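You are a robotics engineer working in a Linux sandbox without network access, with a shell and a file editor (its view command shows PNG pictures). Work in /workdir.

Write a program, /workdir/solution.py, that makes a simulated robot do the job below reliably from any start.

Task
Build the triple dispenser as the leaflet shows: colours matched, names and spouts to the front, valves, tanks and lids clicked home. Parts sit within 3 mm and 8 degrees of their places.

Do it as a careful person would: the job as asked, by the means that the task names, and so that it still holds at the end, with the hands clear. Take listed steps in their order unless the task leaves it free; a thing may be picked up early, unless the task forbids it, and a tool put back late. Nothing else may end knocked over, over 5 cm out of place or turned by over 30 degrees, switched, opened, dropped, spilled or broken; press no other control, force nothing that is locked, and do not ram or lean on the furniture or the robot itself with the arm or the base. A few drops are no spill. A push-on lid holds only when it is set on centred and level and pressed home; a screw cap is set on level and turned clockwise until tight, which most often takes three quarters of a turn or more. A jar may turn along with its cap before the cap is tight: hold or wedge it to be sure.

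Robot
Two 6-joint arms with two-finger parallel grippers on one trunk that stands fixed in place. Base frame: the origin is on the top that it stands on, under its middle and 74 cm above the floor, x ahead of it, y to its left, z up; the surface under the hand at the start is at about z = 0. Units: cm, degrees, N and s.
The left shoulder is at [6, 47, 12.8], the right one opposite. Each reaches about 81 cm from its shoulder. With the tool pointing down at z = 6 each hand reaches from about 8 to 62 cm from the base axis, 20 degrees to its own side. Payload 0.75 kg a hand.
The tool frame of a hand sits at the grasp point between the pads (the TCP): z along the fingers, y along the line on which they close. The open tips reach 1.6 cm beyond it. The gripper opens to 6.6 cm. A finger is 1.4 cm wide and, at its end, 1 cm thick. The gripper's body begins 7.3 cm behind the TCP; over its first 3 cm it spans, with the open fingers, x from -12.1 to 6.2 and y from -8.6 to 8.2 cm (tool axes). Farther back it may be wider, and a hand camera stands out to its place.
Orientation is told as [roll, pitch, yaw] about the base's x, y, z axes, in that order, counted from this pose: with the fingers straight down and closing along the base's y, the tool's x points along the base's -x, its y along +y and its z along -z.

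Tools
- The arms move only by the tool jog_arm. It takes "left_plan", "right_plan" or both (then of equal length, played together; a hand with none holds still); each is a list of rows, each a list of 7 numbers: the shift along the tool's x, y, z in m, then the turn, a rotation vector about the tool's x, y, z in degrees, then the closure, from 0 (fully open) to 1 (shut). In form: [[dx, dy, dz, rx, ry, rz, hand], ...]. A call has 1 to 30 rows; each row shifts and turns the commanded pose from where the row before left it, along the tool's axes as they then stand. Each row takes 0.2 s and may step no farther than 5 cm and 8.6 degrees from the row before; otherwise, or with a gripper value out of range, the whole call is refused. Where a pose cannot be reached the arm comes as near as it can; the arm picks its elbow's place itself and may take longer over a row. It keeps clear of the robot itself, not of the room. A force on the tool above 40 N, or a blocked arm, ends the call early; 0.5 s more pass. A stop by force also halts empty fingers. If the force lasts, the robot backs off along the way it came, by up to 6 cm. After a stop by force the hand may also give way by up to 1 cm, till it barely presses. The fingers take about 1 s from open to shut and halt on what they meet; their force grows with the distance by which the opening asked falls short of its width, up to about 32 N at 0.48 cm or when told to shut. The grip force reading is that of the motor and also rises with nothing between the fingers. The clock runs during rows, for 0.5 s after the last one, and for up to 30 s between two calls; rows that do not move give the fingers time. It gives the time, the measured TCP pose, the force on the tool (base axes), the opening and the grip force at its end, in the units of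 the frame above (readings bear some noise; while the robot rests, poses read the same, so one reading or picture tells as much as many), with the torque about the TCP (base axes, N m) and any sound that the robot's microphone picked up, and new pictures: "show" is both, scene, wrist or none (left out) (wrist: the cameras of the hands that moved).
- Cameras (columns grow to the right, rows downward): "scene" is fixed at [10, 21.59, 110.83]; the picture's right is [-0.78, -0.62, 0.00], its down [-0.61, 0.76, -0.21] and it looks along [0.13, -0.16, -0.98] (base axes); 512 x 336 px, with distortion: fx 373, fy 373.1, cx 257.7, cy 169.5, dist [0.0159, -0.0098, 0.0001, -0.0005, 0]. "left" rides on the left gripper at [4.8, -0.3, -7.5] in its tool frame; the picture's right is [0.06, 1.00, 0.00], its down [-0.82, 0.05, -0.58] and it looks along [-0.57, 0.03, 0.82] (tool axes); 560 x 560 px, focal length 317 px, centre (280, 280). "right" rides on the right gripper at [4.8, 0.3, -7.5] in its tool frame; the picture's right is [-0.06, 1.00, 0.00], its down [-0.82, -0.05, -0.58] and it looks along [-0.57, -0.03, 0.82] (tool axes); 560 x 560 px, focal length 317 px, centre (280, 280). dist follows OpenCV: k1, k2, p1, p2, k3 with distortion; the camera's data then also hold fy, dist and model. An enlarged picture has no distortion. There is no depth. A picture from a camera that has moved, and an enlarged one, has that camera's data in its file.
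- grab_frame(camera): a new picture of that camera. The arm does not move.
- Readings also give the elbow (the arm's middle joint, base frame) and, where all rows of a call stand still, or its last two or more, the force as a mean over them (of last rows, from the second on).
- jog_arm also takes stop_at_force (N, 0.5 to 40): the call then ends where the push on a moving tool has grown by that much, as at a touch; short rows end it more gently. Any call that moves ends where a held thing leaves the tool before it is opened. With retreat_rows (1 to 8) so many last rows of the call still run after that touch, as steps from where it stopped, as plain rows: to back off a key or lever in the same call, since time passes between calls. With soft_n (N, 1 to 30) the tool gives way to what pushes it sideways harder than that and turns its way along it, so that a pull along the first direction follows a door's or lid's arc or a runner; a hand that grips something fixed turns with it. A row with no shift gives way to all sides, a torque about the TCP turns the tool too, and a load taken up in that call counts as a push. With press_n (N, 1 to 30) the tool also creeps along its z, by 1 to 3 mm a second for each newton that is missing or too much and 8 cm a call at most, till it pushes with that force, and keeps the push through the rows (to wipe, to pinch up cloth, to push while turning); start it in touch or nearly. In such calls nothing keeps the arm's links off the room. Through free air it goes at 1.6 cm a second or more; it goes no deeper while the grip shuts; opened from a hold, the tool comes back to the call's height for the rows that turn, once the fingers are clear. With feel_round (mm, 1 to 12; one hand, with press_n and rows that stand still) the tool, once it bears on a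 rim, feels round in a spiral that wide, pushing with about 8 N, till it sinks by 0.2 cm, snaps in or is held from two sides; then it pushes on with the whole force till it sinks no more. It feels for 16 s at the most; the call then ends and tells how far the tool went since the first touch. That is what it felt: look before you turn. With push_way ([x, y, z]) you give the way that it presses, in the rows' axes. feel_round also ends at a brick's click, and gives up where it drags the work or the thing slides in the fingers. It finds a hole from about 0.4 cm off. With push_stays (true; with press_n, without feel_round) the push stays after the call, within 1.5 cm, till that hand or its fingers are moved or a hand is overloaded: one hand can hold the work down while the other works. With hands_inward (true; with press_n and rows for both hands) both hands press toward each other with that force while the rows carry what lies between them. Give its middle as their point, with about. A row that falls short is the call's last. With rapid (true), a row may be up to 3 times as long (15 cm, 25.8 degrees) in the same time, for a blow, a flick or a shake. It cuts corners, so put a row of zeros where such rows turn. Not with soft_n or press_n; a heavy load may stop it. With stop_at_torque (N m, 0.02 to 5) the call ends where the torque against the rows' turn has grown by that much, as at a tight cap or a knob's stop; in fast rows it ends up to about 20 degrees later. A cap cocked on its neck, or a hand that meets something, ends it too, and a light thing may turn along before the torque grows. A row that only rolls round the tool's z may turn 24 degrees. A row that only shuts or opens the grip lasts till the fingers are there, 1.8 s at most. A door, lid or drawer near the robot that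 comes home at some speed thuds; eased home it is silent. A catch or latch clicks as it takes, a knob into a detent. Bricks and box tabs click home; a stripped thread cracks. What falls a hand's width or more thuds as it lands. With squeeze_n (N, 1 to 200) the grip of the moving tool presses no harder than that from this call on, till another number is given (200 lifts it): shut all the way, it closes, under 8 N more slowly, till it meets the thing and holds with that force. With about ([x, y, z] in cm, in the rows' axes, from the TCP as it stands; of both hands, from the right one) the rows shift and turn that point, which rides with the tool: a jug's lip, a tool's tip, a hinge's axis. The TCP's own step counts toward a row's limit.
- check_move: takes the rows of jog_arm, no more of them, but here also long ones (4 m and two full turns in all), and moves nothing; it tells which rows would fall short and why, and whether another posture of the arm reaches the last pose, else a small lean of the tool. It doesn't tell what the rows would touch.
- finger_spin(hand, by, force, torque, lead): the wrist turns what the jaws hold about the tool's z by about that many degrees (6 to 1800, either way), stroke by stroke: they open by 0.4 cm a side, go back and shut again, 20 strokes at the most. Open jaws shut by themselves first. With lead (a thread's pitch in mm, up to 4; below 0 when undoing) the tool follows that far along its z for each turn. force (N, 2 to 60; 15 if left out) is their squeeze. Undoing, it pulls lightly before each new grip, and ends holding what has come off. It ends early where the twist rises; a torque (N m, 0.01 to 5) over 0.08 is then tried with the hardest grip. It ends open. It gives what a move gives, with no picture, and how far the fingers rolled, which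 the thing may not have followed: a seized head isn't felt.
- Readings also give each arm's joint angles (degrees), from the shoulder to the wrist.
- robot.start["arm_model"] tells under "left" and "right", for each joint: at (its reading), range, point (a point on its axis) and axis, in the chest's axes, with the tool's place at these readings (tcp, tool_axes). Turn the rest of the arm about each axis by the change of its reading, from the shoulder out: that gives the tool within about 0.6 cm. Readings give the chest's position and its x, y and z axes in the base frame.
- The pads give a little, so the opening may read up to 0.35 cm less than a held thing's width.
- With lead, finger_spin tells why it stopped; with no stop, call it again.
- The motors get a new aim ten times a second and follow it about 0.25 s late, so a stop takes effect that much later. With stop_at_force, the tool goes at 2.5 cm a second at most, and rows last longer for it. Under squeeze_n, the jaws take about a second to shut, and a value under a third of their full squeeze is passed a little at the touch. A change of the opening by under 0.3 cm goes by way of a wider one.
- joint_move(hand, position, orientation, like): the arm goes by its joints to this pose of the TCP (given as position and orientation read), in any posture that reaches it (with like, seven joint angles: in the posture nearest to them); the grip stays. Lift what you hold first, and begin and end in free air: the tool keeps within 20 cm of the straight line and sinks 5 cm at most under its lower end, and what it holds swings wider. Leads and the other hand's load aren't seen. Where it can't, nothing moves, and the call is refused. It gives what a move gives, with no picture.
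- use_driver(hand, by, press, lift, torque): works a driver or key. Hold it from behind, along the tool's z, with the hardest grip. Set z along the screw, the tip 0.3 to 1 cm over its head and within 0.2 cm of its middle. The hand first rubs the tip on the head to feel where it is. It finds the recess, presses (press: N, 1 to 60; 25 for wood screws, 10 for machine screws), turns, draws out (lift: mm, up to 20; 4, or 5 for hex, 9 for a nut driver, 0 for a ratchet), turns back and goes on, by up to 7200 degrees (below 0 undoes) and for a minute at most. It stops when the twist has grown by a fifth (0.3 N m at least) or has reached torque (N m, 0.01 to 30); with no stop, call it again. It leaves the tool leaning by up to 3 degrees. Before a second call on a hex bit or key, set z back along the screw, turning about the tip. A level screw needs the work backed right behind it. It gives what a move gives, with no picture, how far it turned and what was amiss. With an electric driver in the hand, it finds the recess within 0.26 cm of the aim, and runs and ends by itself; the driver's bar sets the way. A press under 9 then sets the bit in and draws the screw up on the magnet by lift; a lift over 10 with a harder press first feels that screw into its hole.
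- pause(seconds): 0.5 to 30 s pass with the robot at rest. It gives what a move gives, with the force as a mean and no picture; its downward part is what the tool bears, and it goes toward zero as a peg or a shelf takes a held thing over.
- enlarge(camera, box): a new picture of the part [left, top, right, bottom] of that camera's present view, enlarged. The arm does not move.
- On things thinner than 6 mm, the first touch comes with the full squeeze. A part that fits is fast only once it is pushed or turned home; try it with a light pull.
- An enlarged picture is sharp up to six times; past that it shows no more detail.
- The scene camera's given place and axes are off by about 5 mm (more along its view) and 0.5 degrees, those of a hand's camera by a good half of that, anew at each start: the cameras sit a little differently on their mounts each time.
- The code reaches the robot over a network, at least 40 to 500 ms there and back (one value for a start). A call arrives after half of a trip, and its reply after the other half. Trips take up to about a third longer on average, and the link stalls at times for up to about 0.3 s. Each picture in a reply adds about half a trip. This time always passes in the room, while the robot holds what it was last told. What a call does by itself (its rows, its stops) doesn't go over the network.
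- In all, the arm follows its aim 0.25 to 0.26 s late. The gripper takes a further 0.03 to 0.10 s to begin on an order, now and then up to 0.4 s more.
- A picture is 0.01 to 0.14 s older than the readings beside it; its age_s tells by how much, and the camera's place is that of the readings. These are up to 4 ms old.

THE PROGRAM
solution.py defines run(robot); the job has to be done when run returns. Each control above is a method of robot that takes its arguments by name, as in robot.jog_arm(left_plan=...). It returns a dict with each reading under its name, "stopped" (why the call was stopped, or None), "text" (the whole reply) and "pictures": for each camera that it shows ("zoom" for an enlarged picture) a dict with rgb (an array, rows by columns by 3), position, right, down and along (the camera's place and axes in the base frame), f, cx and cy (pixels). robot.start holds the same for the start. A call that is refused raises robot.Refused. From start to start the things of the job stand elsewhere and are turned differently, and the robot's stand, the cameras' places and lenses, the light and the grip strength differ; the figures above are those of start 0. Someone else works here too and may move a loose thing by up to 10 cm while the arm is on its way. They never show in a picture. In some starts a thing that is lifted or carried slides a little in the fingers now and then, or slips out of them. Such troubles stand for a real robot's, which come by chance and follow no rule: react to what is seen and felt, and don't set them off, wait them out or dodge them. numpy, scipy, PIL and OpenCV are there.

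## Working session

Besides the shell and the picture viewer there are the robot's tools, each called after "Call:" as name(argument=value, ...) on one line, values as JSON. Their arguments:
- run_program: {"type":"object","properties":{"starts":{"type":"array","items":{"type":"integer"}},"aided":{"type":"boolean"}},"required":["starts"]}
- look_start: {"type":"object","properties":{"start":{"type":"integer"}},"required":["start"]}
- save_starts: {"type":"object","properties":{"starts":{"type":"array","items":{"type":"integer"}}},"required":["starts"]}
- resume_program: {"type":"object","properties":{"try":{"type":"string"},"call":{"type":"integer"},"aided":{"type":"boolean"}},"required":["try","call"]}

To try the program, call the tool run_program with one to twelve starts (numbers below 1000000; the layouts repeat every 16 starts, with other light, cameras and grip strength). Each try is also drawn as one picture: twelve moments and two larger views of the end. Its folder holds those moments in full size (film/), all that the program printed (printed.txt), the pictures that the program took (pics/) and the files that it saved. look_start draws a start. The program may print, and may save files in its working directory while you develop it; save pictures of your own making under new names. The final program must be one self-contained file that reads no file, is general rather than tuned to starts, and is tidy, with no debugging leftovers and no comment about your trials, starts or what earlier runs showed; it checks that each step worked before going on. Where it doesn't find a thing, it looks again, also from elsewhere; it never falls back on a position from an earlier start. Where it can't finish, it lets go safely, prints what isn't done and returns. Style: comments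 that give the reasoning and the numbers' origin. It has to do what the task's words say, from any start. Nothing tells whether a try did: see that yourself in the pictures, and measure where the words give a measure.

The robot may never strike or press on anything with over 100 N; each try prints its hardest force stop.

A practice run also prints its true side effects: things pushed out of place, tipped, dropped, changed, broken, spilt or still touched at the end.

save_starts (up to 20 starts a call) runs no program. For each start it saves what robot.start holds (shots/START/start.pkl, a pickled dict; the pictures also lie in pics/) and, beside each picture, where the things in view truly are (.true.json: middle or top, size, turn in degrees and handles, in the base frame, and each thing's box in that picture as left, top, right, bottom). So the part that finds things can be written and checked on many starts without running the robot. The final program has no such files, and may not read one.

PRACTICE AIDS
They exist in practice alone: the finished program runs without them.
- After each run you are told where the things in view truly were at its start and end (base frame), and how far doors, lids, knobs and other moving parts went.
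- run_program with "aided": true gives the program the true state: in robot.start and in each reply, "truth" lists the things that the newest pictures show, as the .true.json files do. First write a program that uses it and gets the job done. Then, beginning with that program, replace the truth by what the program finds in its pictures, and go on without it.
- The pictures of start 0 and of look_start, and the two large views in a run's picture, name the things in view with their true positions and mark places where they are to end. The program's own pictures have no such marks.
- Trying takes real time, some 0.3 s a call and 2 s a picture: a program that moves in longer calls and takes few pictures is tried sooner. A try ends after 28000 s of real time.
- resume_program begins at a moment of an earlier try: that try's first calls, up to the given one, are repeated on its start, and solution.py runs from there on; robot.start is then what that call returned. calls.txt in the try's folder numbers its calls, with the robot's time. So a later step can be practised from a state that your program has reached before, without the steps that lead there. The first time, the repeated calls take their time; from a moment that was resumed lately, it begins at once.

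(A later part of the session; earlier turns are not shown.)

```bash
cd /workdir; cat src/50_eye.py
```

```text
# ---------------------------------------------------------------------------
# The hand cameras, tied to the calibration.
# ---------------------------------------------------------------------------

# What no model of a fixed thing gets right: shifts and turns of its fit.
MODEL_ERROR = spread(0.025, 0.025, 0.04, 0.15, 0.15, 0.08)


class Eye:
    """The camera on an arm's hand, with its latest picture."""

    def __init__(self, arm):
        self.arm, self.calibration = arm, arm.calibration
        picture = arm.robot.start["pictures"][arm.side]
        # The fingers fill the sides of a picture from row 205 down; the table shows above them.
        self.white = table_colour(picture["rgb"][:200].reshape(-1, 3))
        self.view = View(picture, self.white)
        self.find_mount()

    def look(self):
        picture = self.arm.robot.grab_frame(camera=self.arm.side)["pictures"][self.arm.side]
        self.arm.is_read_at(picture_pose(picture) @ inv(self.arm.nominal_mount))
        self.view = View(picture, self.white)

    def zoom(self, point, radius):
        """An enlarged view of a ball round a point."""
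        seen = apply(inv(self.arm.camera()), point)
        half = np.clip(self.view.f * radius / max(seen[2], 1), self.view.size[0] / 12, self.view.size[0] / 2 - 1)
        middle = np.clip(self.view.pixels(seen), half, self.view.size - half)
        box = [int(round(value)) for value in (*(middle - half), *(middle + half))]
        return View(self.arm.robot.enlarge(camera=self.arm.side, box=box)["pictures"]["zoom"], self.white)

    def find_mount(self):
        """The fingers' outline tells how the camera really sits on the hand."""
        rows = Calibration.MOUNT[self.arm.side]

        def expect():
            slopes = np.zeros((6, 40))
            slopes[:, rows] = -adjoint(self.arm.mount())
            return inv(self.arm.mount()), slopes

        pose, slopes = expect()
        fit = Fit(self.view, finger_solids(self.arm.opening), pose, slopes @ self.calibration.cov @ slopes.T,
                  reaches=(30, 22, 12, 6, 3, 3), step=3)
        if fit.support > 0.8:
            self.calibration.update(expect, fit, spread(0.02, 0.02, 0.03, 0.05, 0.05, 0.05))

    def fingers(self, margin=0.12):
        return [(solid, inv(self.arm.mount())) for solid in finger_solids(self.arm.opening, margin)]

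    def scene(self, things):
        """These things as (solid, pose) in the camera's axes."""
        to_camera = inv(self.arm.camera())
        return [(solid, to_camera @ thing.pose) for thing in things for solid in thing.solids]

    def carried(self, part):
        """The same for a part in this hand, whose pose is in the tool's axes."""
        return [(solid, inv(self.arm.mount()) @ part.pose) for solid in part.solids] if part else []

    def expectation(self, pose, on_base):
        """A function that predicts where the camera sees a pose, given in the
        dispenser's axes or the robot's, and how that depends on the calibration."""
        side = self.arm.side

        def expect():
            slopes = np.zeros((6, 40))
            world = self.calibration.base() @ pose if on_base else pose
            if on_base:
                slopes[:, Calibration.BASE] = adjoint(inv(world) @ frame(self.calibration.state[:3]))[:, [0, 1, 2, 5]]
            joints = -adjoint(inv(world) @ self.arm.pose()) @ jacobian(self.arm.true_joints(), side)
            slopes[:, Calibration.OFFSETS[side]] = slopes[:, Calibration.PLAY[side]] = joints
            slopes[:, Calibration.MOUNT[side]] = -adjoint(inv(world) @ self.arm.camera())
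            return inv(self.arm.camera()) @ world, slopes

        return expect

    def fit(self, solids, expect, own, others, view=None, start=None):
        """Fits solids near where they are expected, searching as far as that is in doubt."""
        view = view or self.view
        pose, slopes = expect()
        cov = 2 * slopes @ self.calibration.cov @ slopes.T + own
        corners = np.concatenate([solid.corners for solid in solids if solid.colour])
        seen = apply(pose, corners)
        corners = corners[view.inside(view.pixels(seen), -40) & (seen[:, 2] > 1)]
        doubt = 0.0
        for change in np.linalg.cholesky(cov).T:
            moved = view.pixels(apply(pose @ twist(change), corners)) - view.pixels(apply(pose, corners))
            doubt += (moved ** 2).sum(1).mean() if len(corners) else 0
        reach = int(np.clip(2.5 * doubt ** 0.5, 5, 60))
        if start is None:
            start = view.align(solids, pose, others, reach)[0] if reach > 9 else pose
        return Fit(view, solids, start, cov, others, reaches=(min(reach, 14), min(reach, 8), 5, 3, 3))

    def find_dispenser(self):
        """Searches the picture, redrawn as from above, for the three coloured
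        pairs of rims. Gives a score (near 3 for a clear view), pose and colour order."""
        per_cm, best = 2.5, (0.0, None, None)
        steps = np.arange(-34, 34, 1 / per_cm)
        across = np.abs(np.arange(-10, 11)) / per_cm
        for yaw in range(-24, 25, 4):
            ahead = shift(34, 0, 0) @ turn(z=yaw)
            columns = dict.fromkeys(COLOURS, 0.0)
            for x, z, (a, b) in ((0, DECK + SOCKET_RIM, (2.5, 2.5)), (SLOT_X, FLOOR + SLOT_RIM, (0.9, 2.9))):
                grid = np.stack(np.meshgrid(steps + x, steps, [z], indexing="ij"), -1)[:, :, 0]
                pixels = self.view.pixels(apply(inv(self.arm.camera()) @ ahead, grid))
                above = self.view.sample(pixels)
                off_rim = np.maximum(across[:, None] - a, across - b)
                near, far = np.exp(-(off_rim / 0.4) ** 2), np.exp(-off_rim ** 2)
                for colour in COLOURS:
                    like = likeness(above, colour).clip(0, 1) * self.view.inside(pixels)
                    rim = cv2.filter2D(like, -1, near / near.sum() - far / far.sum())
                    columns[colour] = columns[colour] + np.sqrt(cv2.dilate(rim, None).clip(0))
            for order in itertools.permutations(COLOURS):
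                total = sum(np.roll(columns[colour], round(k * PITCH * per_cm), 1) for colour, k in zip(order, (-1, 0, 1)))
                _, score, _, (j, i) = cv2.minMaxLoc(cv2.GaussianBlur(total, (0, 0), 1))
                if score > best[0]:
                    best = score, ahead @ shift(steps[i], steps[j]), order
        return best

    def leaflet_scores(self, poses):
        """For each pose, how much whiter the picture is inside the sheet's edges than outside."""
        across, up = np.linspace(-20, 20, 24), np.linspace(1, 20, 8)
        white = likeness(cv2.GaussianBlur(self.view.image, (0, 0), 1), "white").clip(0, 1.2)
        white[self.view.mask(self.fingers(0.4))] = np.nan
        sides = []
        for inset in (0.6, -0.6):
            edge = [(inset, y, 0) for y in across] + [(x, y, 0) for x in up for y in both(21 - inset)]
            edge = np.c_[apply(turn(y=-60), edge), np.ones(len(edge))]
            pixels = self.view.pixels((edge @ (inv(self.arm.camera()) @ poses).transpose(0, 2, 1))[..., :3])
            columns, rows = np.moveaxis(np.round(pixels).astype(int).clip(0, self.view.size - 1), -1, 0)
            sides.append(np.where(self.view.inside(pixels), white[rows, columns], np.nan))
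        return np.nansum((sides[0] - sides[1]).clip(-0.4, 0.4), 1)

    def spot(self, known):
        """The loose parts in the picture. `known` things are looked past."""
        view, camera = self.view, self.arm.camera()
        others = self.scene(known) + self.fingers()
        rays = view.rays(np.stack(np.meshgrid(*map(np.arange, view.size)), -1)) @ camera[:3, :3].T
        ground = camera[:3, 3] + rays * (camera[2, 3] - 2) / np.maximum(-rays[..., 2:], 0.01)
        # Past 60 degrees from the vertical, things hide each other and their places are too unsure.
        free = (-rays[..., 2] > 0.5 * norm(rays, axis=2)) & (np.abs(ground[..., :2] - (38, 0)) < (36, 70)).all(2)
        free &= ~view.mask(others, grow=2)
        smooth, found = cv2.GaussianBlur(view.image, (0, 0), 1), []
        for colour in (*COLOURS, "black", "white"):
            like = likeness(smooth, colour)
            if colour == "white":
                like = like - cv2.morphologyEx(like, cv2.MORPH_OPEN, np.ones((25, 25), np.uint8))
            patches = (like > (0.55 if colour == "black" else 0.25)) & free
            for contour in cv2.findContours(patches.astype(np.uint8), cv2.RETR_EXTERNAL, cv2.CHAIN_APPROX_NONE)[0]:
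                contour = contour if colour in COLOURS else cv2.convexHull(contour)
                if cv2.contourArea(contour) > 50:
                    blob = cv2.drawContours(np.zeros(free.shape, np.uint8), [contour], 0, 1, -1) > 0
                    match = self.identify(blob & free, colour, float(np.median(like[blob])), free, others)
                    if match:
                        found.append(match)
                        free &= ~view.mask(self.scene([match]))
        return found

    def identify(self, blob, colour, depth_of_colour, free, others):
        """Tries each kind of part on a patch of colour. Gives the part that fits best, if any does."""
        view, camera, best = self.view, self.arm.camera(), (0, None)
        # The table shows through a tank, which leaves it little more than half the colour.
        kinds = ["tank"] * (depth_of_colour < 0.9) + ["plate", "valve", "lid"] * (depth_of_colour > 0.6)
        kinds = {"white": ["strainer"], "black": ["seal"]}.get(colour, kinds)
        target = np.argwhere(blob).mean(0)[::-1]

        def on_table(pixel, height):
            ray = camera[:3, :3] @ view.rays(pixel)
            return (camera[:3, 3] - ray * (camera[2, 3] - height) / ray[2]) * (1, 1, 0)

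        for kind in kinds:
            trials = []
            for yaw in range(0, {"plate": 180, "valve": 90}.get(kind, 1), 15):
                part = Thing(kind, colour, turn(z=yaw))
                height = part.middle()[2]
                part.pose[:3, 3] = on_table(target, height)
                for _ in range(3):
                    shape = view.mask(self.scene([part])[:1]) & free
                    moments = cv2.moments(shape.astype(np.uint8))
                    middle = np.array([moments["m10"], moments["m01"]]) / moments["m00"] if shape.any() else target
                    part.pose[:3, 3] += on_table(target, height) - on_table(middle, height)
                trials.append(((shape & blob).sum() / (shape | blob).sum(), part))
            overlap, part = max(trials, key=lambda trial: trial[0])
            if overlap > 0.5:
                fit = self.fit(part.solids, self.expectation(part.pose, False), spread(0.4, 0.4, 0.05, 0.3, 0.3, 8), others)
                part.pose, part.evidence = camera @ fit.pose, fit.hits * fit.support * overlap ** 2
                score = overlap + fit.support
                if fit.support > 0.6 and fit.hits > 6 and score > best[0]:
                    best = score, part
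        return best[1]

    def read_front(self, part, others):
        """Looks closely for a plate's name or a valve's spout. If the picture
        tells, turns the part's pose so that they face its front and returns True."""
        if part.kind == "plate" and abs(self.facing(part)) < 0.33:
            return False
        view = self.zoom(part.middle(), 6)
        others = self.scene(others) + self.fingers()
        fit = self.fit(part.solids, self.expectation(part.pose, False), spread(0.15, 0.15, 0.05, 0.3, 0.3, 3), others, view)
        if fit.support < 0.6:
            return False

        def visible(points, pose):
            """The pixels of those of the points that nothing hides."""
            seen = apply(pose, points)
            pixels = view.pixels(seen)
            depth = view.cast([(solid, pose) for solid in part.solids[:2]] + others, pixels)[1]
            return pixels[view.inside(pixels) & (depth > seen[:, 2] - 0.1)]

        if part.kind == "plate":
            away = 0 if self.facing(part) > 0 else 180
            grid = [(-0.7, y, z) for y in np.linspace(-1.6, 1.6, 50) for z in np.linspace(1.1, 1.9, 12)]
            pixels = visible(grid, fit.pose @ turn(z=away))
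            if len(pixels) < len(grid) / 2:
                return False
            # White letters lift the colour's weakest channel well above that of the bare face.
            weakest = view.sample(pixels[:, None]).min(2)
            lettered = (weakest > 1.5 * np.percentile(weakest, 20) + 0.03).mean()
            part.dbg = lettered, view, pixels
            if 0.03 < lettered < 0.1:
                return False
            yaw = away if lettered >= 0.1 else away + 180
        else:
            # Polished metal mirrors light and dark in streaks, where the table is even.
            light = np.log(cv2.GaussianBlur(view.image.mean(2), (0, 0), 1.5) + 0.1)
            streaks = np.hypot(*np.gradient(light)) * view.f / fit.pose[2, 3]
            grid = [(x, y, 1.5) for x in np.linspace(-4.6, -3, 16) for y in np.linspace(-0.4, 0.4, 7)]
            shares = []
            for yaw in range(0, 360, 90):
                columns, rows = visible(grid, fit.pose @ turn(z=yaw)).astype(int).T
                shares.append((streaks[rows, columns] > 1.0).mean() if len(rows) > 25 else np.nan)
            shares = np.array(shares)
            part.dbg = shares, view, np.zeros((0, 2))
            if (shares > 0.35).sum() != 1 or (shares > 0.2).sum() != 1:
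                return False
            yaw = 90 * np.nanargmax(shares)
        part.pose, part.front_known = part.pose @ turn(z=yaw), True
        return True

    def facing(self, part):
        """The cosine between a part's front and the way to the camera."""
        way = self.arm.camera()[:3, 3] - part.middle()
        return -part.pose[:3, 0] @ way / norm(way)
```

```bash
cd /workdir; cat src/60_plan.py src/70_scene.py
```

```text
# ---------------------------------------------------------------------------
# Planning: where a hand fits, how it takes a part, and the way there.
# ---------------------------------------------------------------------------

TIP = 1.6          # the finger tips reach this far beyond the TCP


@functools.cache
def hand_points(opening):
    """Points all over the hand, in the tool's axes; the sizes come from the
    task's description and from pictures of the other hand."""
    def skin(xs, ys, zs, spacing):
        grid = np.stack(np.meshgrid(*[np.linspace(a, b, int(abs(b - a) / spacing) + 2) for a, b in (xs, ys, zs)]), -1)
        keep = np.ones(grid.shape[:3], bool)
        keep[1:-1, 1:-1, 1:-1] = False
        return grid[keep]

    points = [skin(both(2.5), both(8.5), (-10.4, -7.4), 2.2),          # finger rail
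              skin((4, 6.3), both(1.2), (-9.7, -7.4), 2),              # camera
              skin((-12.5, -6.5), both(2.7), (-14.5, -9.6), 2.5),      # block opposite the camera
              skin((-4.3, 3.5), both(3.5), (-23, -10.4), 3)]           # wrist
    for z in np.r_[np.arange(TIP, -2, -0.6), -3, -3.9, -4.7, -5.6, -6.5]:
        half, outer = (np.interp(-z, (-TIP, 1.5, 3, 3.9, 4.7, 7), sizes)
                       for sizes in ((0.7, 1.35, 2.1, 3, 3.1, 2.1), (1, 1.5, 2.1, 2.7, 3, 3)))
        points.append([(x, side * (opening / 2 + y), z) for x in (-half, 0, half) for y in (0.1, outer) for side in (-1, 1)])
    return np.concatenate(points)


class Room:
    """The things that an arm has to keep clear of."""

    FAR = 4.0

    def __init__(self, things):
        self.solids = []
        for thing in things:
            for solid in thing.solids:
                corners, normals = apply(thing.pose, solid.corners), solid.planes[:, :3] @ thing.pose[:3, :3].T
                self.solids.append((corners.min(0), corners.max(0), normals, solid.planes[:, 3] - normals @ thing.pose[:3, 3]))
        self.low, self.high = (np.array([solid[k] for solid in self.solids]) for k in (0, 1))

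    def distance(self, points, radius=0.0):
        """How near balls round these points come to any thing, up to FAR."""
        least, margin = self.FAR, self.FAR + radius
        for k in np.flatnonzero(((points.max(0) > self.low - margin) & (points.min(0) < self.high + margin)).all(1)):
            low, high, normals, offsets = self.solids[k]
            near = points[((points > low - margin) & (points < high + margin)).all(1)]
            if len(near):
                least = min(least, (near @ normals.T + offsets).max(1).min() - radius)
        return least

    def clearance(self, q, side, points):
        """The least distance of the arm, with these points on its tool, from
        any thing, and the height of the lowest of the points."""
        _, shoulder, elbow, wrist, _, _, tool = links(q, side)
        points = apply(tool, points)
        limbs = np.r_[np.linspace(shoulder[:3, 3], elbow[:3, 3], 7)[4:], np.linspace(elbow[:3, 3], wrist[:3, 3], 8)]
        return min(self.distance(points), self.distance(limbs, 3.5)), points[:, 2].min()


def posture_cost(q):
    """How awkward a posture is, or infinity outside the range that is used:
    the joints' limits less a margin, with elbow and wrist kept well bent."""
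    if q is None or (q < (-120, -90, 27, -110, 20, -169)).any() or (q > (120, 66, 165, 110, 120, 169)).any():
        return np.inf
    return max(0, 48 - q[2]) / 12 + max(0, 40 - q[4]) / 15 + max(0, abs(q[5]) - 150) / 15


def lifted(pose, height, side):
    """The joints that hold the tool this much higher. Where that is out of
    reach, the hand leans back towards its shoulder just as far as needed."""
    outward = (pose[:3, 3] - SHOULDERS[side]) * (1, 1, 0)
    axis = np.cross(outward, (0, 0, 1)) / norm(outward)
    for lean in range(0, 64, 4):
        q = inverse(frame(pose[:3, 3] + (0, 0, height), rot(axis * lean) @ pose[:3, :3]), side)
        if q is not None and q[2] > 24 and q[4] < 123:
            return q
    return None


# Carried things pass over the tallest loose part (8 cm), wherever it may have been moved.
CRUISE = 9.5


def find_path(room, side, start, goal, points):
    """Joint waypoints from one pose to another: straight up, across, straight
    down. The crossing is at the lowest height that leaves room all round."""
    ends = []
    for pose in (start, goal):
        needed = min(room.clearance(inverse(pose, side), side, points)[0] - 0.25, 0.6)
        ladder = []
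        for height in np.arange(0, 32, 1.5):
            q = lifted(pose, height, side)
            if q is None or (ladder and np.abs(q - ladder[-1][0]).max() > 40):
                break
            gap, lowest = room.clearance(q, side, points)
            if gap < needed:
                break
            ladder.append((q, lowest))
        ends.append(ladder)
    for level in np.arange(CRUISE, 34, 2.0):
        rungs = [next((k for k, (_, lowest) in enumerate(ladder) if lowest >= level), len(ladder) - 1) for ladder in ends]
        up, down = ([q for q, _ in ladder[:k + 1]] for ladder, k in zip(ends, rungs))
        if up and down:
            across = np.linspace(up[-1], down[-1], int(np.abs(down[-1] - up[-1]) @ (0.5, 0.5, 0.4, 0.2, 0.2, 0.1)) + 2)
            if all(gap > 1.8 and lowest > CRUISE - 1 for gap, lowest in (room.clearance(q, side, points) for q in across)):
                return up[:0:-2][::-1] + down[:0:-2] + down[:1]
    return None


# How each kind of part is taken: its width between the fingers, the opening on
# the way down, how far behind the tips it is pinched and how high the tips are
# on it. The tips stay above the rim or the tank that the part goes into.
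Hold = collections.namedtuple("Hold", "width opening depth height")
HOLDS = {"plate": Hold(1.4, 4.2, 0.65, 1.1), "valve": Hold(4.6, 6.6, 1.0, 1.2), "seal": Hold(2.6, 4.8, 0.35, 0.22),
         "tank": Hold(4.8, 6.6, 1.2, 5.3), "strainer": Hold(4.7, 6.6, 0.45, 2.08), "lid": Hold(5.4, 6.6, 0.8, 0.55)}
# A plate is taken by its faces and a valve by its sides, clear of its push bar.
GRASP_YAWS = {"plate": (90, 270), "valve": (0, 180)}
TILTS = (0, -8, 8, -16, 16, -24, 24, -32, 32, -40)
HOVER = 4.0        # a hand waits this far above a place to look at it

Move = collections.namedtuple("Move", "cost side grasp goal")


def grasp(kind, yaw, tilt):
    """The tool's pose in the part's axes; the hand tilts about the closing line."""
    hold = HOLDS[kind]
    height = hold.height + hold.depth * np.cos(np.radians(tilt)) + 0.7 * abs(np.sin(np.radians(tilt)))
    return shift(z=height) @ turn(z=yaw) @ turn(y=tilt) @ DOWN @ shift(z=hold.depth - TIP)


def station_cost(room, side, pose, opening):
    """The cost of bringing the hand straight down to a pose."""
    postures = [inverse(shift(z=height) @ pose, side) for height in (0, HOVER / 2, HOVER)]
    cost = max(map(posture_cost, postures))
    if cost < np.inf:
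        gaps, lowest = zip(*(room.clearance(q, side, hand_points(opening)) for q in postures))
        body = apply(pose, hand_points(opening)[hand_points(opening)[:, 2] < -2.5])
        gap = min(*gaps, body[:, 2].min() - 0.6)
        cost += 2.5 * max(0, 1.3 - gap) if gap > 0.15 and lowest[0] > -0.1 else np.inf
    return cost


def best_move(room, part, pose, goal, sides=tuple(SHOULDERS), view_cost=lambda side, tool: 0.0):
    """The best way for one hand to take a part from a pose to a goal. A round
    part may be taken, and set down, with the hand turned any way."""
    hold, best = HOLDS[part.kind], Move(np.inf, None, None, None)
    groups = [[yaw] for yaw in GRASP_YAWS[part.kind]] if part.kind in GRASP_YAWS else [range(0, 360, 15)]
    for tilt, side, yaws in itertools.product(TILTS, sides, groups):
        cost = abs(tilt) / 12
        if cost >= best.cost:
            break
        options = [grasp(part.kind, yaw, tilt) for yaw in yaws]
        if all(posture_cost(inverse(goal @ option, side)) == np.inf for option in options):
            continue
        taking = [station_cost(room, side, pose @ option, hold.opening) + turn_cost(pose @ option, side) for option in options]
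        if cost + min(taking) < best.cost:
            setting = [station_cost(room, side, goal @ option, min(hold.width + 1, 6.6)) for option in options]
            setting = [value + view_cost(side, goal @ option) + turn_cost(goal @ option, side) if value < np.inf else value
                       for value, option in zip(setting, options)]
            cost += min(taking) + min(setting)
            if cost < best.cost:
                taken, set_down = options[np.argmin(taking)], options[np.argmin(setting)]
                best = Move(cost, side, taken, goal @ set_down @ inv(taken))
    return best


def turn_cost(tool, side):
    """Other things being equal, the camera faces the shoulder, so the wrist turns least."""
    outward = (tool[:3, 3] - SHOULDERS[side])[:2]
    return 0.15 * (1 + tool[:2, 0] @ outward / norm(outward))


# ---------------------------------------------------------------------------
# The workbench: what is where, and moving and looking among it.
# ---------------------------------------------------------------------------

STEPS = ("plate", "valve", "seal", "tank", "strainer", "lid")    # the leaflet's steps 2 to 7
PLAIN = {"seal": "black", "strainer": "white"}                   # these fit any column
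MIRROR = {"left": 1, "right": -1}


def tool_at(x, y, z, yaw=0.0, tilt=0.0):
    return shift(x, y, z) @ turn(z=yaw) @ turn(y=tilt) @ DOWN


class Bench:
    def __init__(self, robot):
        self.calibration = Calibration()
        self.arms = {side: Arm(robot, side, self.calibration) for side in SHOULDERS}
        self.eyes = {side: Eye(arm) for side, arm in self.arms.items()}
        self.surroundings = [Thing("robot", None, np.eye(4), robot_solids())]
        self.columns = {}       # colour -> y in the dispenser's axes
        self.fitted = []        # parts on the dispenser, in its axes
        self.loose = []         # parts on the table
        self.held = None        # the part in a hand, in the tool's axes
        self.parked = set()

    def dispenser(self, parts, base=True):
        """The base with these fitted parts, as a list of one thing or none."""
        solids = base_solids(self.columns) if base and self.columns else []
        solids += [Solid(apply(part.pose, s.corners), s.colour, s.hole) for part in parts for s in part.solids]
        return [Thing("dispenser", None, self.calibration.base(), solids)] if solids else []

    def fixed(self):
        return self.surroundings + self.dispenser(self.fitted)

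    def things(self, but=None):
        return self.fixed() + [part for part in self.loose if part is not but]

    def travel(self, side, goal):
        """Brings a hand to a pose by a clear way, with the other hand out of it."""
        for other in set(SHOULDERS) - {side} - self.parked:
            self.park(other)
        self.parked.discard(side)
        self.cross(side, goal)

    def park(self, side):
        self.cross(side, tool_at(27, 47 * MIRROR[side], 23))
        self.parked.add(side)

    def cross(self, side, goal):
        arm = self.arms[side]
        points = hand_points(round(arm.opening, 1))
        if self.held:
            points = np.r_[points, apply(self.held.pose, self.held.corners[::3])]
        path = find_path(Room(self.things()), side, arm.pose(), goal, points)
        if path is None:
            raise Trouble("there is no clear way")
        arm.follow([q - self.calibration.offsets(side) for q in path])

    def look_at(self, point, distance, sides, yaws=range(0, 360, 30), tilts=(0, -15, -30), dislike=lambda camera: 0.0):
        """Takes a picture with a point in the part of it that the fingers leave
        free, from the nearest vantage that suits. Gives the eye, or None."""
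        room, best = Room(self.things()), (np.inf, None, None)
        for side, yaw, tilt in itertools.product(sides, yaws, tilts):
            arm = self.arms[side]
            ray = self.eyes[side].view.rays(np.array([280.0, 115.0]))
            pose = tool_at(0, 0, 0, yaw, tilt)
            pose[:3, 3] = point - apply(pose @ arm.mount(), ray / norm(ray) * distance)
            q = inverse(pose, side)
            cost = posture_cost(q) + dislike(pose @ arm.mount())
            if cost < best[0]:
                cost += np.abs(q - arm.q).max() / 150 + (side in self.parked)
                gap, lowest = room.clearance(q, side, hand_points(6.6))
                if cost < best[0] and gap > 2 and lowest > 4:
                    best = cost, side, pose
        _, side, pose = best
        if side:
            self.travel(side, pose)
            self.eyes[side].look()
        return self.eyes.get(side)

    def calibrate(self, eye, least=80, view=None):
        """Fits the dispenser in the eye's picture, and so learns where the hand
        truly is. Parts that have play in their places only hide other things."""
        fast = [part for part in self.fitted if SEATS[part.kind].clicks]
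        slack = self.dispenser([part for part in self.fitted if part not in fast], base=False)
        others = eye.scene(self.loose + slack) + eye.fingers() + eye.carried(self.held)
        expect = eye.expectation(np.eye(4), True)
        fit = eye.fit(self.dispenser(fast)[0].solids, expect, MODEL_ERROR, others, view)
        good = fit.support > 0.55 and fit.hits >= least
        if good:
            self.calibration.update(expect, fit, MODEL_ERROR)
        return good

    def find_dispenser(self):
        for side, x, y in (("left", 26, 11), ("left", 32, 2), ("left", 32, 24), ("right", 28, -12), ("left", 20, 18)):
            self.travel(side, tool_at(x, y, 26))
            eye = self.eyes[side]
            eye.look()
            score, pose, order = eye.find_dispenser()
            if score > 1.7:
                self.calibration.state[Calibration.BASE] = *pose[:3, 3], heading(pose)
                self.columns = dict(zip(order, (PITCH, 0.0, -PITCH)))
                if self.calibrate(eye, 200):
                    return eye
                self.columns = {}
        raise Trouble("the dispenser's base is not to be seen")

    def find_leaflet(self, eye):
        """It stands behind the dispenser and is about as tall as the hands are high."""
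        poses = self.calibration.base() @ np.array([
            shift(x, y) @ turn(z=yaw) for yaw in range(-12, 13, 2) for x in np.arange(8, 32, 0.5) for y in range(-16, 17)])
        scores = eye.leaflet_scores(poses)
        middle = apply(self.calibration.base(), (20, 0, 0))
        for distance in (40, 46):
            eye = self.look_at(middle, distance, [eye.arm.side], yaws=(-30, 0, 30), tilts=(-30, -40),
                               dislike=lambda camera: abs(camera[1, 3] - middle[1]) / 5) or eye
            scores += eye.leaflet_scores(poses)
            if scores.max() > 12:
                self.surroundings.append(Thing("leaflet", None, poses[scores.argmax()], leaflet_solids()))
                return

    def calibrate_arm(self, side):
        """Three views with the wrist turned differently tell the joints' offsets apart."""
        middle = apply(self.calibration.base(), (-4, 0, 2))
        for yaw, distance in ((20, 28), (80, 24), (-40, 23)):
            yaws = [-MIRROR[side] * (yaw + change) for change in (0, 15, 30)]
            eye = self.look_at(middle, distance, [side], yaws, dislike=lambda camera: 0.0)
            if eye:
                self.calibrate(eye)

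    def survey(self, side, sightings):
        """Looks over one side of the table in overlapping strips."""
        eye, middle = self.eyes[side], self.calibration.state[1] + 11 * MIRROR[side]
        outer = 40 * MIRROR[side]
        for x, y, z, tilt in ((18, middle, 28, 0), (29, middle, 28, 0), (36, middle, 25, -16),
                              (42, outer, 27, -12), (32, outer, 30, 0), (20, outer * 0.85, 30, 0)):
            options = (tool_at(x, y + MIRROR[side] * more, z, 0, tilt) for more in range(0, 30, 3))
            pose = next((pose for pose in options if posture_cost(inverse(pose, side)) < 1.6), None)
            if pose is not None:
                self.travel(side, pose)
                eye.look()
                self.notice(eye, sightings)

    def notice(self, eye, sightings):
        """Adds the picture's parts to the sightings, and keeps as the loose
        parts those with the most evidence: one in each place, three of a kind."""
        for seen in eye.spot(self.fixed()):
            part = next((part for part in sightings if str(part) == str(seen) and norm(part.middle() - seen.middle()) < 2), None)
            if part is None:
                sightings.append(seen)
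                part = seen
            else:
                if seen.evidence > part.evidence:
                    part.shift_to(seen.pose)
                part.evidence = max(part.evidence, seen.evidence) + 0.3 * min(part.evidence, seen.evidence)
            if not part.front_known and seen.evidence > 15:
                eye.read_front(part, self.things(but=part))
        self.loose = []
        for part in sorted(sightings, key=lambda part: -part.evidence):
            alike = sum(str(other) == str(part) for other in self.loose + self.fitted)
            if alike < (3 if part.kind in PLAIN else 1) and all(norm((part.middle() - other.middle())[:2]) > 2.5 for other in self.loose):
                self.loose.append(part)
```

```bash
cd /workdir; cat src/80_job.py; cat dev/dlib.py dev/e10.py dev/e11.py; cat build.py dbg.py ba.py | head -150
```

```text
# ---------------------------------------------------------------------------
# The job.
# ---------------------------------------------------------------------------

# Where each kind of part ends: its x and z in the dispenser's axes, how far it
# goes in, and the most that it is pressed (N). Some click as they come home.
Seat = collections.namedtuple("Seat", "x z entry press clicks")
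SEATS = {"plate": Seat(SLOT_X, FLOOR, SLOT_RIM, 3, False), "valve": Seat(0, DECK, SOCKET_RIM, 30, True),
         "seal": Seat(0, DECK + 3.6, 1.6, 3, False), "tank": Seat(0, DECK + 3.6, 1.6, 30, True),
         "strainer": Seat(0, DECK + 9.8, 1.8, 3, False), "lid": Seat(0, DECK + 10.9, 1.9, 30, True)}


class Job(Bench):
    def seat(self, kind, column):
        return shift(SEATS[kind].x, self.columns[column], SEATS[kind].z)

    def measure(self, eye, part, doubt):
        """Fits a loose part again in a new picture; False if it is not there."""
        eye.look()
        expect, own = eye.expectation(part.pose, False), spread(doubt, doubt, 0.05, 0.3, 0.3, 8 * doubt)
        fit = eye.fit(part.solids, expect, own, eye.scene(self.things(but=part)) + eye.fingers())
        if fit.support < 0.6 or fit.hits < 15:
            return False
        self.calibration.update(expect, fit, own + MODEL_ERROR * 4)
        seen = eye.arm.camera() @ fit.pose
        part.pose = shift(*seen[:3, 3]) @ turn(z=heading(seen))
        return True

    def pick(self, part, move):
        arm, eye, hold = self.arms[move.side], self.eyes[move.side], HOLDS[part.kind]
        arm.closure = 1 - hold.opening / 6.6
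        high = max(CRUISE + 0.5 - hold.height, HOVER + 2)
        self.travel(move.side, forward(lifted(part.pose @ move.grasp, high, move.side), move.side))
        if not self.measure(eye, part, 0.7):
            raise Trouble(f"the {part} is not where it was")
        arm.line(shift(z=HOVER) @ part.pose @ move.grasp)
        if not self.measure(eye, part, 0.25):
            raise Trouble(f"the {part} is not where it was")
        pinch = np.array([0, 0, TIP - hold.depth])
        for height in (HOVER / 2, 0.6, 0):
            arm.steer(shift(z=height) @ part.pose @ move.grasp, pinch)
        for _ in range(2):
            if arm.pose()[2, 3] - (part.pose @ move.grasp)[2, 3] > 0.12:
                arm.steer(part.pose @ move.grasp, pinch)
        arm.grip(0)
        if abs(arm.opening - hold.width) > 0.5:
            raise Trouble(f"the fingers did not close on the {part}")
        self.loose.remove(part)
        part.pose = inv(arm.pose()) @ part.pose
        part.pose[1, 3] = 0
        self.held = part
        arm.line(shift(z=HOVER) @ arm.pose())

    def measure_held(self, eye, slide=0.2, pivot=2.5, view=None):
        """Fits the part in the hand. The fingers fix its place between them,
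        but it may slide along the pads or pivot on them."""
        part, pinch = self.held, shift(z=TIP - HOLDS[self.held.kind].depth)
        carry = adjoint(inv(part.pose) @ pinch)
        own = carry @ spread(slide, 0.05, slide, 0.7, pivot, 0.7) @ carry.T
        pose = inv(eye.arm.mount()) @ part.pose
        fit = eye.fit(part.solids, lambda: (pose, np.zeros((6, 40))), own, eye.scene(self.things()) + eye.fingers(), view)
        if fit.support > 0.4:
            part.pose = eye.arm.mount() @ fit.pose
        return fit

    def sight(self, eye, close=False):
        """Measures both the dispenser and the held part in one picture."""
        eye.look()
        self.calibrate(eye, 40)
        self.measure_held(eye, 0.1, 1)
        if close:
            view = eye.zoom(apply(eye.arm.pose(), self.held.pose[:3, 3]), 4.2)
            self.calibrate(eye, 40, view)
            self.measure_held(eye, 0.1, 1, view)

    def lower(self, arm, goal, height, **options):
        """Steers the held part to this height over its goal. Gives its offset from the goal."""
        arm.steer(shift(z=height) @ goal @ inv(self.held.pose), self.held.pose[:3, 3], **options)
        return (arm.pose() @ self.held.pose - goal)[:3, 3]

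    def insert(self, side, place):
        arm, eye, part = self.arms[side], self.eyes[side], self.held
        seat = SEATS[part.kind]

        def goal():
            return self.calibration.base() @ place

        self.travel(side, shift(z=seat.entry + 2.5) @ goal() @ inv(part.pose))
        self.sight(eye)
        for bias in ((0, 0), (0, 0), (0.1, 0), (-0.1, 0), (0, 0.1), (0, -0.1)):
            self.lower(arm, goal(), seat.entry + 1.3)
            say(arm, self, goal(), 'at')
            self.sight(eye, close=True)
            say(arm, self, goal(), 'seen')
            aim = shift(*bias) @ goal()
            for height in (0.6, 0.45, 0.35, 0.3):
                offset = self.lower(arm, aim, seat.entry + height, onward=True)
                say(arm, self, goal(), 'ready')
                if norm(offset[:2]) < 0.05:
                    break
            offset = self.lower(arm, aim, seat.entry - 0.45, learn=0, onward=True)
            say(arm, self, goal(), 'ENTER')
            if offset[2] < seat.entry - 0.2:
                break
            self.sight(eye, close=True)
            say(arm, self, goal(), 'JAM')
            arm.line(shift(z=2) @ arm.pose())
        arm.heard = []
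        while offset[2] > 0.25:
            last = offset[2]
            offset = self.lower(arm, goal(), max(last - 0.6, -0.05), learn=0, onward=True)
            say(arm, self, goal(), 'down')
            if last - offset[2] < 0.15:
                break
        for press in (3, 6, 9, 12, 15, 18, 22, 26, 30):
            if "snap" in arm.heard or press > seat.press:
                break
            offset = self.lower(arm, goal(), offset[2] - 0.05, press=press, learn=0, onward=True)
            say(arm, self, goal(), '  %2d' % press)
        arm.follow([arm.q], learn=0)
        say(arm, self, goal(), 'eased')
        self.sight(eye, close=True)
        say(arm, self, goal(), 'seen')
        arm.grip(min(HOLDS[part.kind].width + 1.2, 6.6))
        say(arm, self, goal(), 'opened')
        self.held, part.pose = None, place
        arm.line(shift(z=5) @ arm.pose())

import pickle, time, traceback, sys
np.set_printoptions(precision=2, suppress=True, linewidth=190)
DETAIL=open('detail.txt','w')
def log(*a): print(*a,file=DETAIL,flush=True)
def bgr(view): return np.clip(view.image[:,:,::-1]*160,0,255).astype(np.uint8).copy()
def overlay(view,fit):
    im=bgr(view)
    for s in fit.solids:
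        Q=apply(fit.pose,s.corners)
        if Q[:,2].min()>.3 and s.colour: cv2.polylines(im,[(cv2.convexHull(view.pixels(Q).astype(np.float32))*16).astype(np.int32)],True,(0,0,255),1,cv2.LINE_AA,4)
    for t,ok in zip(fit.targets,fit.on_edge): cv2.circle(im,tuple(int(round(a)) for a in t),1,(0,255,255) if ok else (255,0,255),-1)
    return im
def say(arm,b,goal,t):
    r=arm.reply; P=inv(frame(goal[:3,3]))@(arm.pose()@b.held.pose if b.held else arm.pose())@inv(frame(rotation=goal[:3,:3]))
    log(t,'t%.0f'%r['clock'],P[:3,3],rotvec(P),'F',arm.force.round(1),'w',arm.opening,r.get('heard') or '')
NFIT=[0]
def watch_fits():
    fit0=Eye.fit
    def fit(self,solids,expect,own,others,view=None,start=None):
        p0=expect()[0]; f=fit0(self,solids,expect,own,others,view,start); NFIT[0]+=1
        cv2.imwrite('o%03d.jpg'%NFIT[0],overlay(view or self.view,f)); log('      fit',NFIT[0],len(solids),f.seen,'%.2f'%f.support,untwist(inv(p0)@f.pose),np.sqrt(np.diag(f.cov)))
        return f
    Eye.fit=fit
def truth_near(arm,point,r=3):
    return [(t['name'],t['centre'],t['yaw'],t['tilt'],t['foot_top_z']) for t in arm.robot.grab_frame(camera=arm.side).get('truth',[]) if norm(np.array(t['centre'][:2])-point[:2])<r]
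def run(robot):
    b=Job(robot); eye=b.find_dispenser(); b.find_leaflet(eye); S=[]
    for side in('left','right'):
        b.calibrate_arm(side); b.survey(side,S)
    print('base',b.calibration.state[:4],'n',len(b.loose),'extra',[(str(p),round(p.evidence)) for p in S if p not in b.loose])
    watch_fits()
    best=None; t=time.process_time()
    for col in COLOURS:
        plan=[]
        for kind in STEPS:
            goal=b.calibration.base()@b.seat(kind,col)
            ms=[(best_move(Room(b.things(but=p)),p,p.pose,goal),p) for p in b.loose if p.kind==kind and p.colour in(col,'black','white')]
            plan.append(min(ms,key=lambda m:m[0].cost))
        c=sum(min(m.cost,20 if p.kind=='plate' else 50) for m,p in plan); log(col,[(m.side,round(float(m.cost),1)) for m,p in plan])
        if best is None or c<best[0]: best=c,col,plan
    _,col,plan=best; print(col,'cpu',time.process_time()-t)
    for _,part in plan:
        kind=part.kind; seat=b.seat(kind,col)
        for attempt in range(3):
            move=best_move(Room(b.things(but=part)),part,part.pose,b.calibration.base()@seat)
            if move.side is None: break
            log('==',part,move.side,rotvec(move.grasp@inv(DOWN)),heading(move.goal@move.grasp@inv(DOWN)))
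            arm,eye=b.arms[move.side],b.eyes[move.side]; local=inv(b.calibration.base())@move.goal
            try:
                b.pick(part,move); log('picked w',arm.opening,untwist(part.pose@move.grasp))
                eye.look(); b.measure_held(eye); break
            except Trouble as e:
                print(e); b.held=None; arm.grip(6.6); arm.line(shift(z=7)@arm.pose())
                S=[p for p in b.loose if p is not part]; eye.look(); b.notice(eye,S)
                part=next(p for p in b.loose if str(p)==str(part))
        if move.side is None: print('no move',kind); continue
        log('q',inverse(move.goal@move.grasp,move.side))
        b.insert(move.side,local); arm.grip(6.6)
        eye.look(); ex=eye.expectation(part.pose,True)
        f=eye.fit(part.solids,ex,spread(.1,.1,.3,2,2,2),eye.scene(b.things())+eye.fingers())
        log('placed',untwist(inv(seat)@inv(b.calibration.base())@arm.camera()@f.pose)); b.fitted.append(part)
        print(kind,arm.heard,[t[1:] for t in truth_near(arm,move.goal[:3,3]) if kind in t[0] and (kind!='tank' or 'lid' not in t[0])])
        if kind in('tank','lid'):
            c=apply(b.calibration.base(),(0,b.columns[col],SEATS[kind].z+1))
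            e=b.look_at(c,22,['left','right'],tilts=(-45,-55))
            if e: cv2.imwrite('side_%s.jpg'%kind,bgr(e.zoom(c,6)))
def run(robot):
    side='left'; arm=Arm(robot,side,Calibration()); D=[]
    def rec(t): D.append(dict(tag=t,cmd=arm.command.copy(),q=arm.q.copy(),r={k:v for k,v in arm.reply.items() if k.startswith('left') or k=='clock'}))
    for name,(r,z,tilt) in dict(far=(54,6,0),mid=(45,12,0),near=(33,6,0)).items():
        P=tool_at(6+r*np.cos(.1),47+r*np.sin(.1),z+8,6,tilt)
        arm.follow([inverse(shift(z=6)@P,side)]); arm.follow([inverse(P,side)]); rec(name+' go')
        out=np.array([np.cos(.1),np.sin(.1),0]); tan=np.array([-out[1],out[0],0]); up=np.array([0,0,1.])
        def go(t,*ds):
            C=forward(arm.command,side); qs=[]
            for d in ds: C=shift(*d)@C; qs.append(inverse(C,side))
            arm.send((arm.rows(qs) if qs else [])+arm.still(5)); rec(name+' '+t)
        for k in range(6): go('still')
        for k in range(14): go('out',out*.03)
        for k in range(14): go('in',-out*.05)
        for k in range(12): go('tan',tan*.02)
        for k in range(12): go('tanback',-tan*.03)
        for k in range(10): go('updown',up*2,-up*2)
        for k in range(8): go('side',tan*1.5,-tan*1.5)
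        for k in range(10): go('down',-up*.3)
    pickle.dump(D,open('d.pkl','wb'))
import glob,sys
# usage: build.py [dev script] : src/*.py (without 9x files when a dev script is given) -> solution.py
files=sorted(glob.glob('/workdir/src/*.py'))
if len(sys.argv)>1: files=[f for f in files if not f.split('/')[-1].startswith('99')]+sys.argv[1:]
open('/workdir/solution.py','w').write(''.join(open(f).read() for f in files))
compile(open('/workdir/solution.py').read(),'solution.py','exec')
import os; os.environ["OPENBLAS_NUM_THREADS"]="1"
import glob, pickle, json, os, sys
def load_src(g, upto='99'):
    for f in sorted(glob.glob('/workdir/src/*.py')):
        if os.path.basename(f)[:2]<=upto: exec(compile(open(f).read(),f,'exec'),g)
load_src(globals())
from montage import montage
np.set_printoptions(precision=2, suppress=True, linewidth=170)
def cam_pose(pic):
    U,_,Vt=np.linalg.svd(np.c_[pic['right'],pic['down'],pic['along']]); return frame(pic['position'],U@Vt)
def tool_pose(rd,h): return frame(rd[h+'_position'],Rotation.from_euler('xyz',rd[h+'_orientation'],degrees=True).as_matrix()@np.diag([-1.,1,-1]))
def bgr(view): return np.clip(view.image[:,:,::-1]*160,0,255).astype(np.uint8).copy()
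def draw(im,view,solids,pose,col=(0,0,255),sc=1):
    for s in solids:
        Q=apply(pose,s.corners)
        if Q[:,2].min()>.3: cv2.polylines(im,[(cv2.convexHull(((view.pixels(Q)+.5)*sc-.5).astype(np.float32))*16).astype(np.int32)],True,col,1,cv2.LINE_AA,4)
def dots(im,fit,sc=1):
    for t,ok in zip(fit.targets,fit.on_edge): cv2.circle(im,tuple(int(round((a+.5)*sc-.5)) for a in t),1,(0,255,255) if ok else (255,0,255),-1)
def runlog(r): return pickle.load(open('/workdir/runs/%s/log.pkl'%r,'rb'))
class Replay:
    """stands in for the robot, from a log of pictures"""
    def __init__(s,start): s.start=start; s.next=None
    def grab_frame(s,camera): return dict(s.next['read'],pictures={camera:s.next['pic']})
def start_of(s): return pickle.load(open('/workdir/shots/%d/start.pkl'%s,'rb'))
def truth_of(s):
    T={}
    for f in glob.glob('/workdir/shots/%d/pics/*.true.json'%s):
        for t in json.load(open(f))['things']: T[(t['name'],tuple(t['centre']))]=t
    return list(T.values())
from dbg import *
from PIL import Image
from scipy.optimize import least_squares
class Rob:
    def __init__(s,start): s.start=start; s.pic=None
    def grab_frame(s,camera): return dict(pictures={camera:s.pic})
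def pics(run):
    for f in sorted(glob.glob('/workdir/runs/%s/pics/*.png'%run)):
        n,side=os.path.basename(f)[:-4].split('_')
        if side in('left','right') and int(n)>0:
            p=json.load(open(f[:-4]+'.json')); p['rgb']=np.array(Image.open(f).convert('RGB')); yield int(n),side,p
if __name__=='__main__':
    out=[]
    for run,st,plate_at,valve_at,stop,col in (('011_start12',12,109,146,152,'orange'),):
        r=Rob(start_of(st)); b=Job(r); b.columns=dict(zip(COLOURS,(8.5,0,-8.5))); b.calibration.state[:4]=36.4,10,0,0
        for n,side,p in pics(run):
            if n>stop: break
            r.pic=p; e=b.eyes[side]; e.look()
            if n==plate_at: b.fitted.append(Thing('plate',col,b.seat('plate',col)))
            if n==valve_at: b.fitted.append(Thing('valve',col,b.seat('valve',col)))
            ok=b.calibrate(e,100)
            if ok and not (80<n<plate_at or 123<n<valve_at): out.append((run,n,side,p,e.white,inv(e.arm.camera())@b.calibration.base(),[(q.kind,q.colour) for q in b.fitted],e.fingers(.3)))
            print(n,side,ok,b.calibration.state[:4])
    pickle.dump([o[:7]+([(s.corners,P) for s,P in o[7]],) for o in out],open('ba.pkl','wb'))
```

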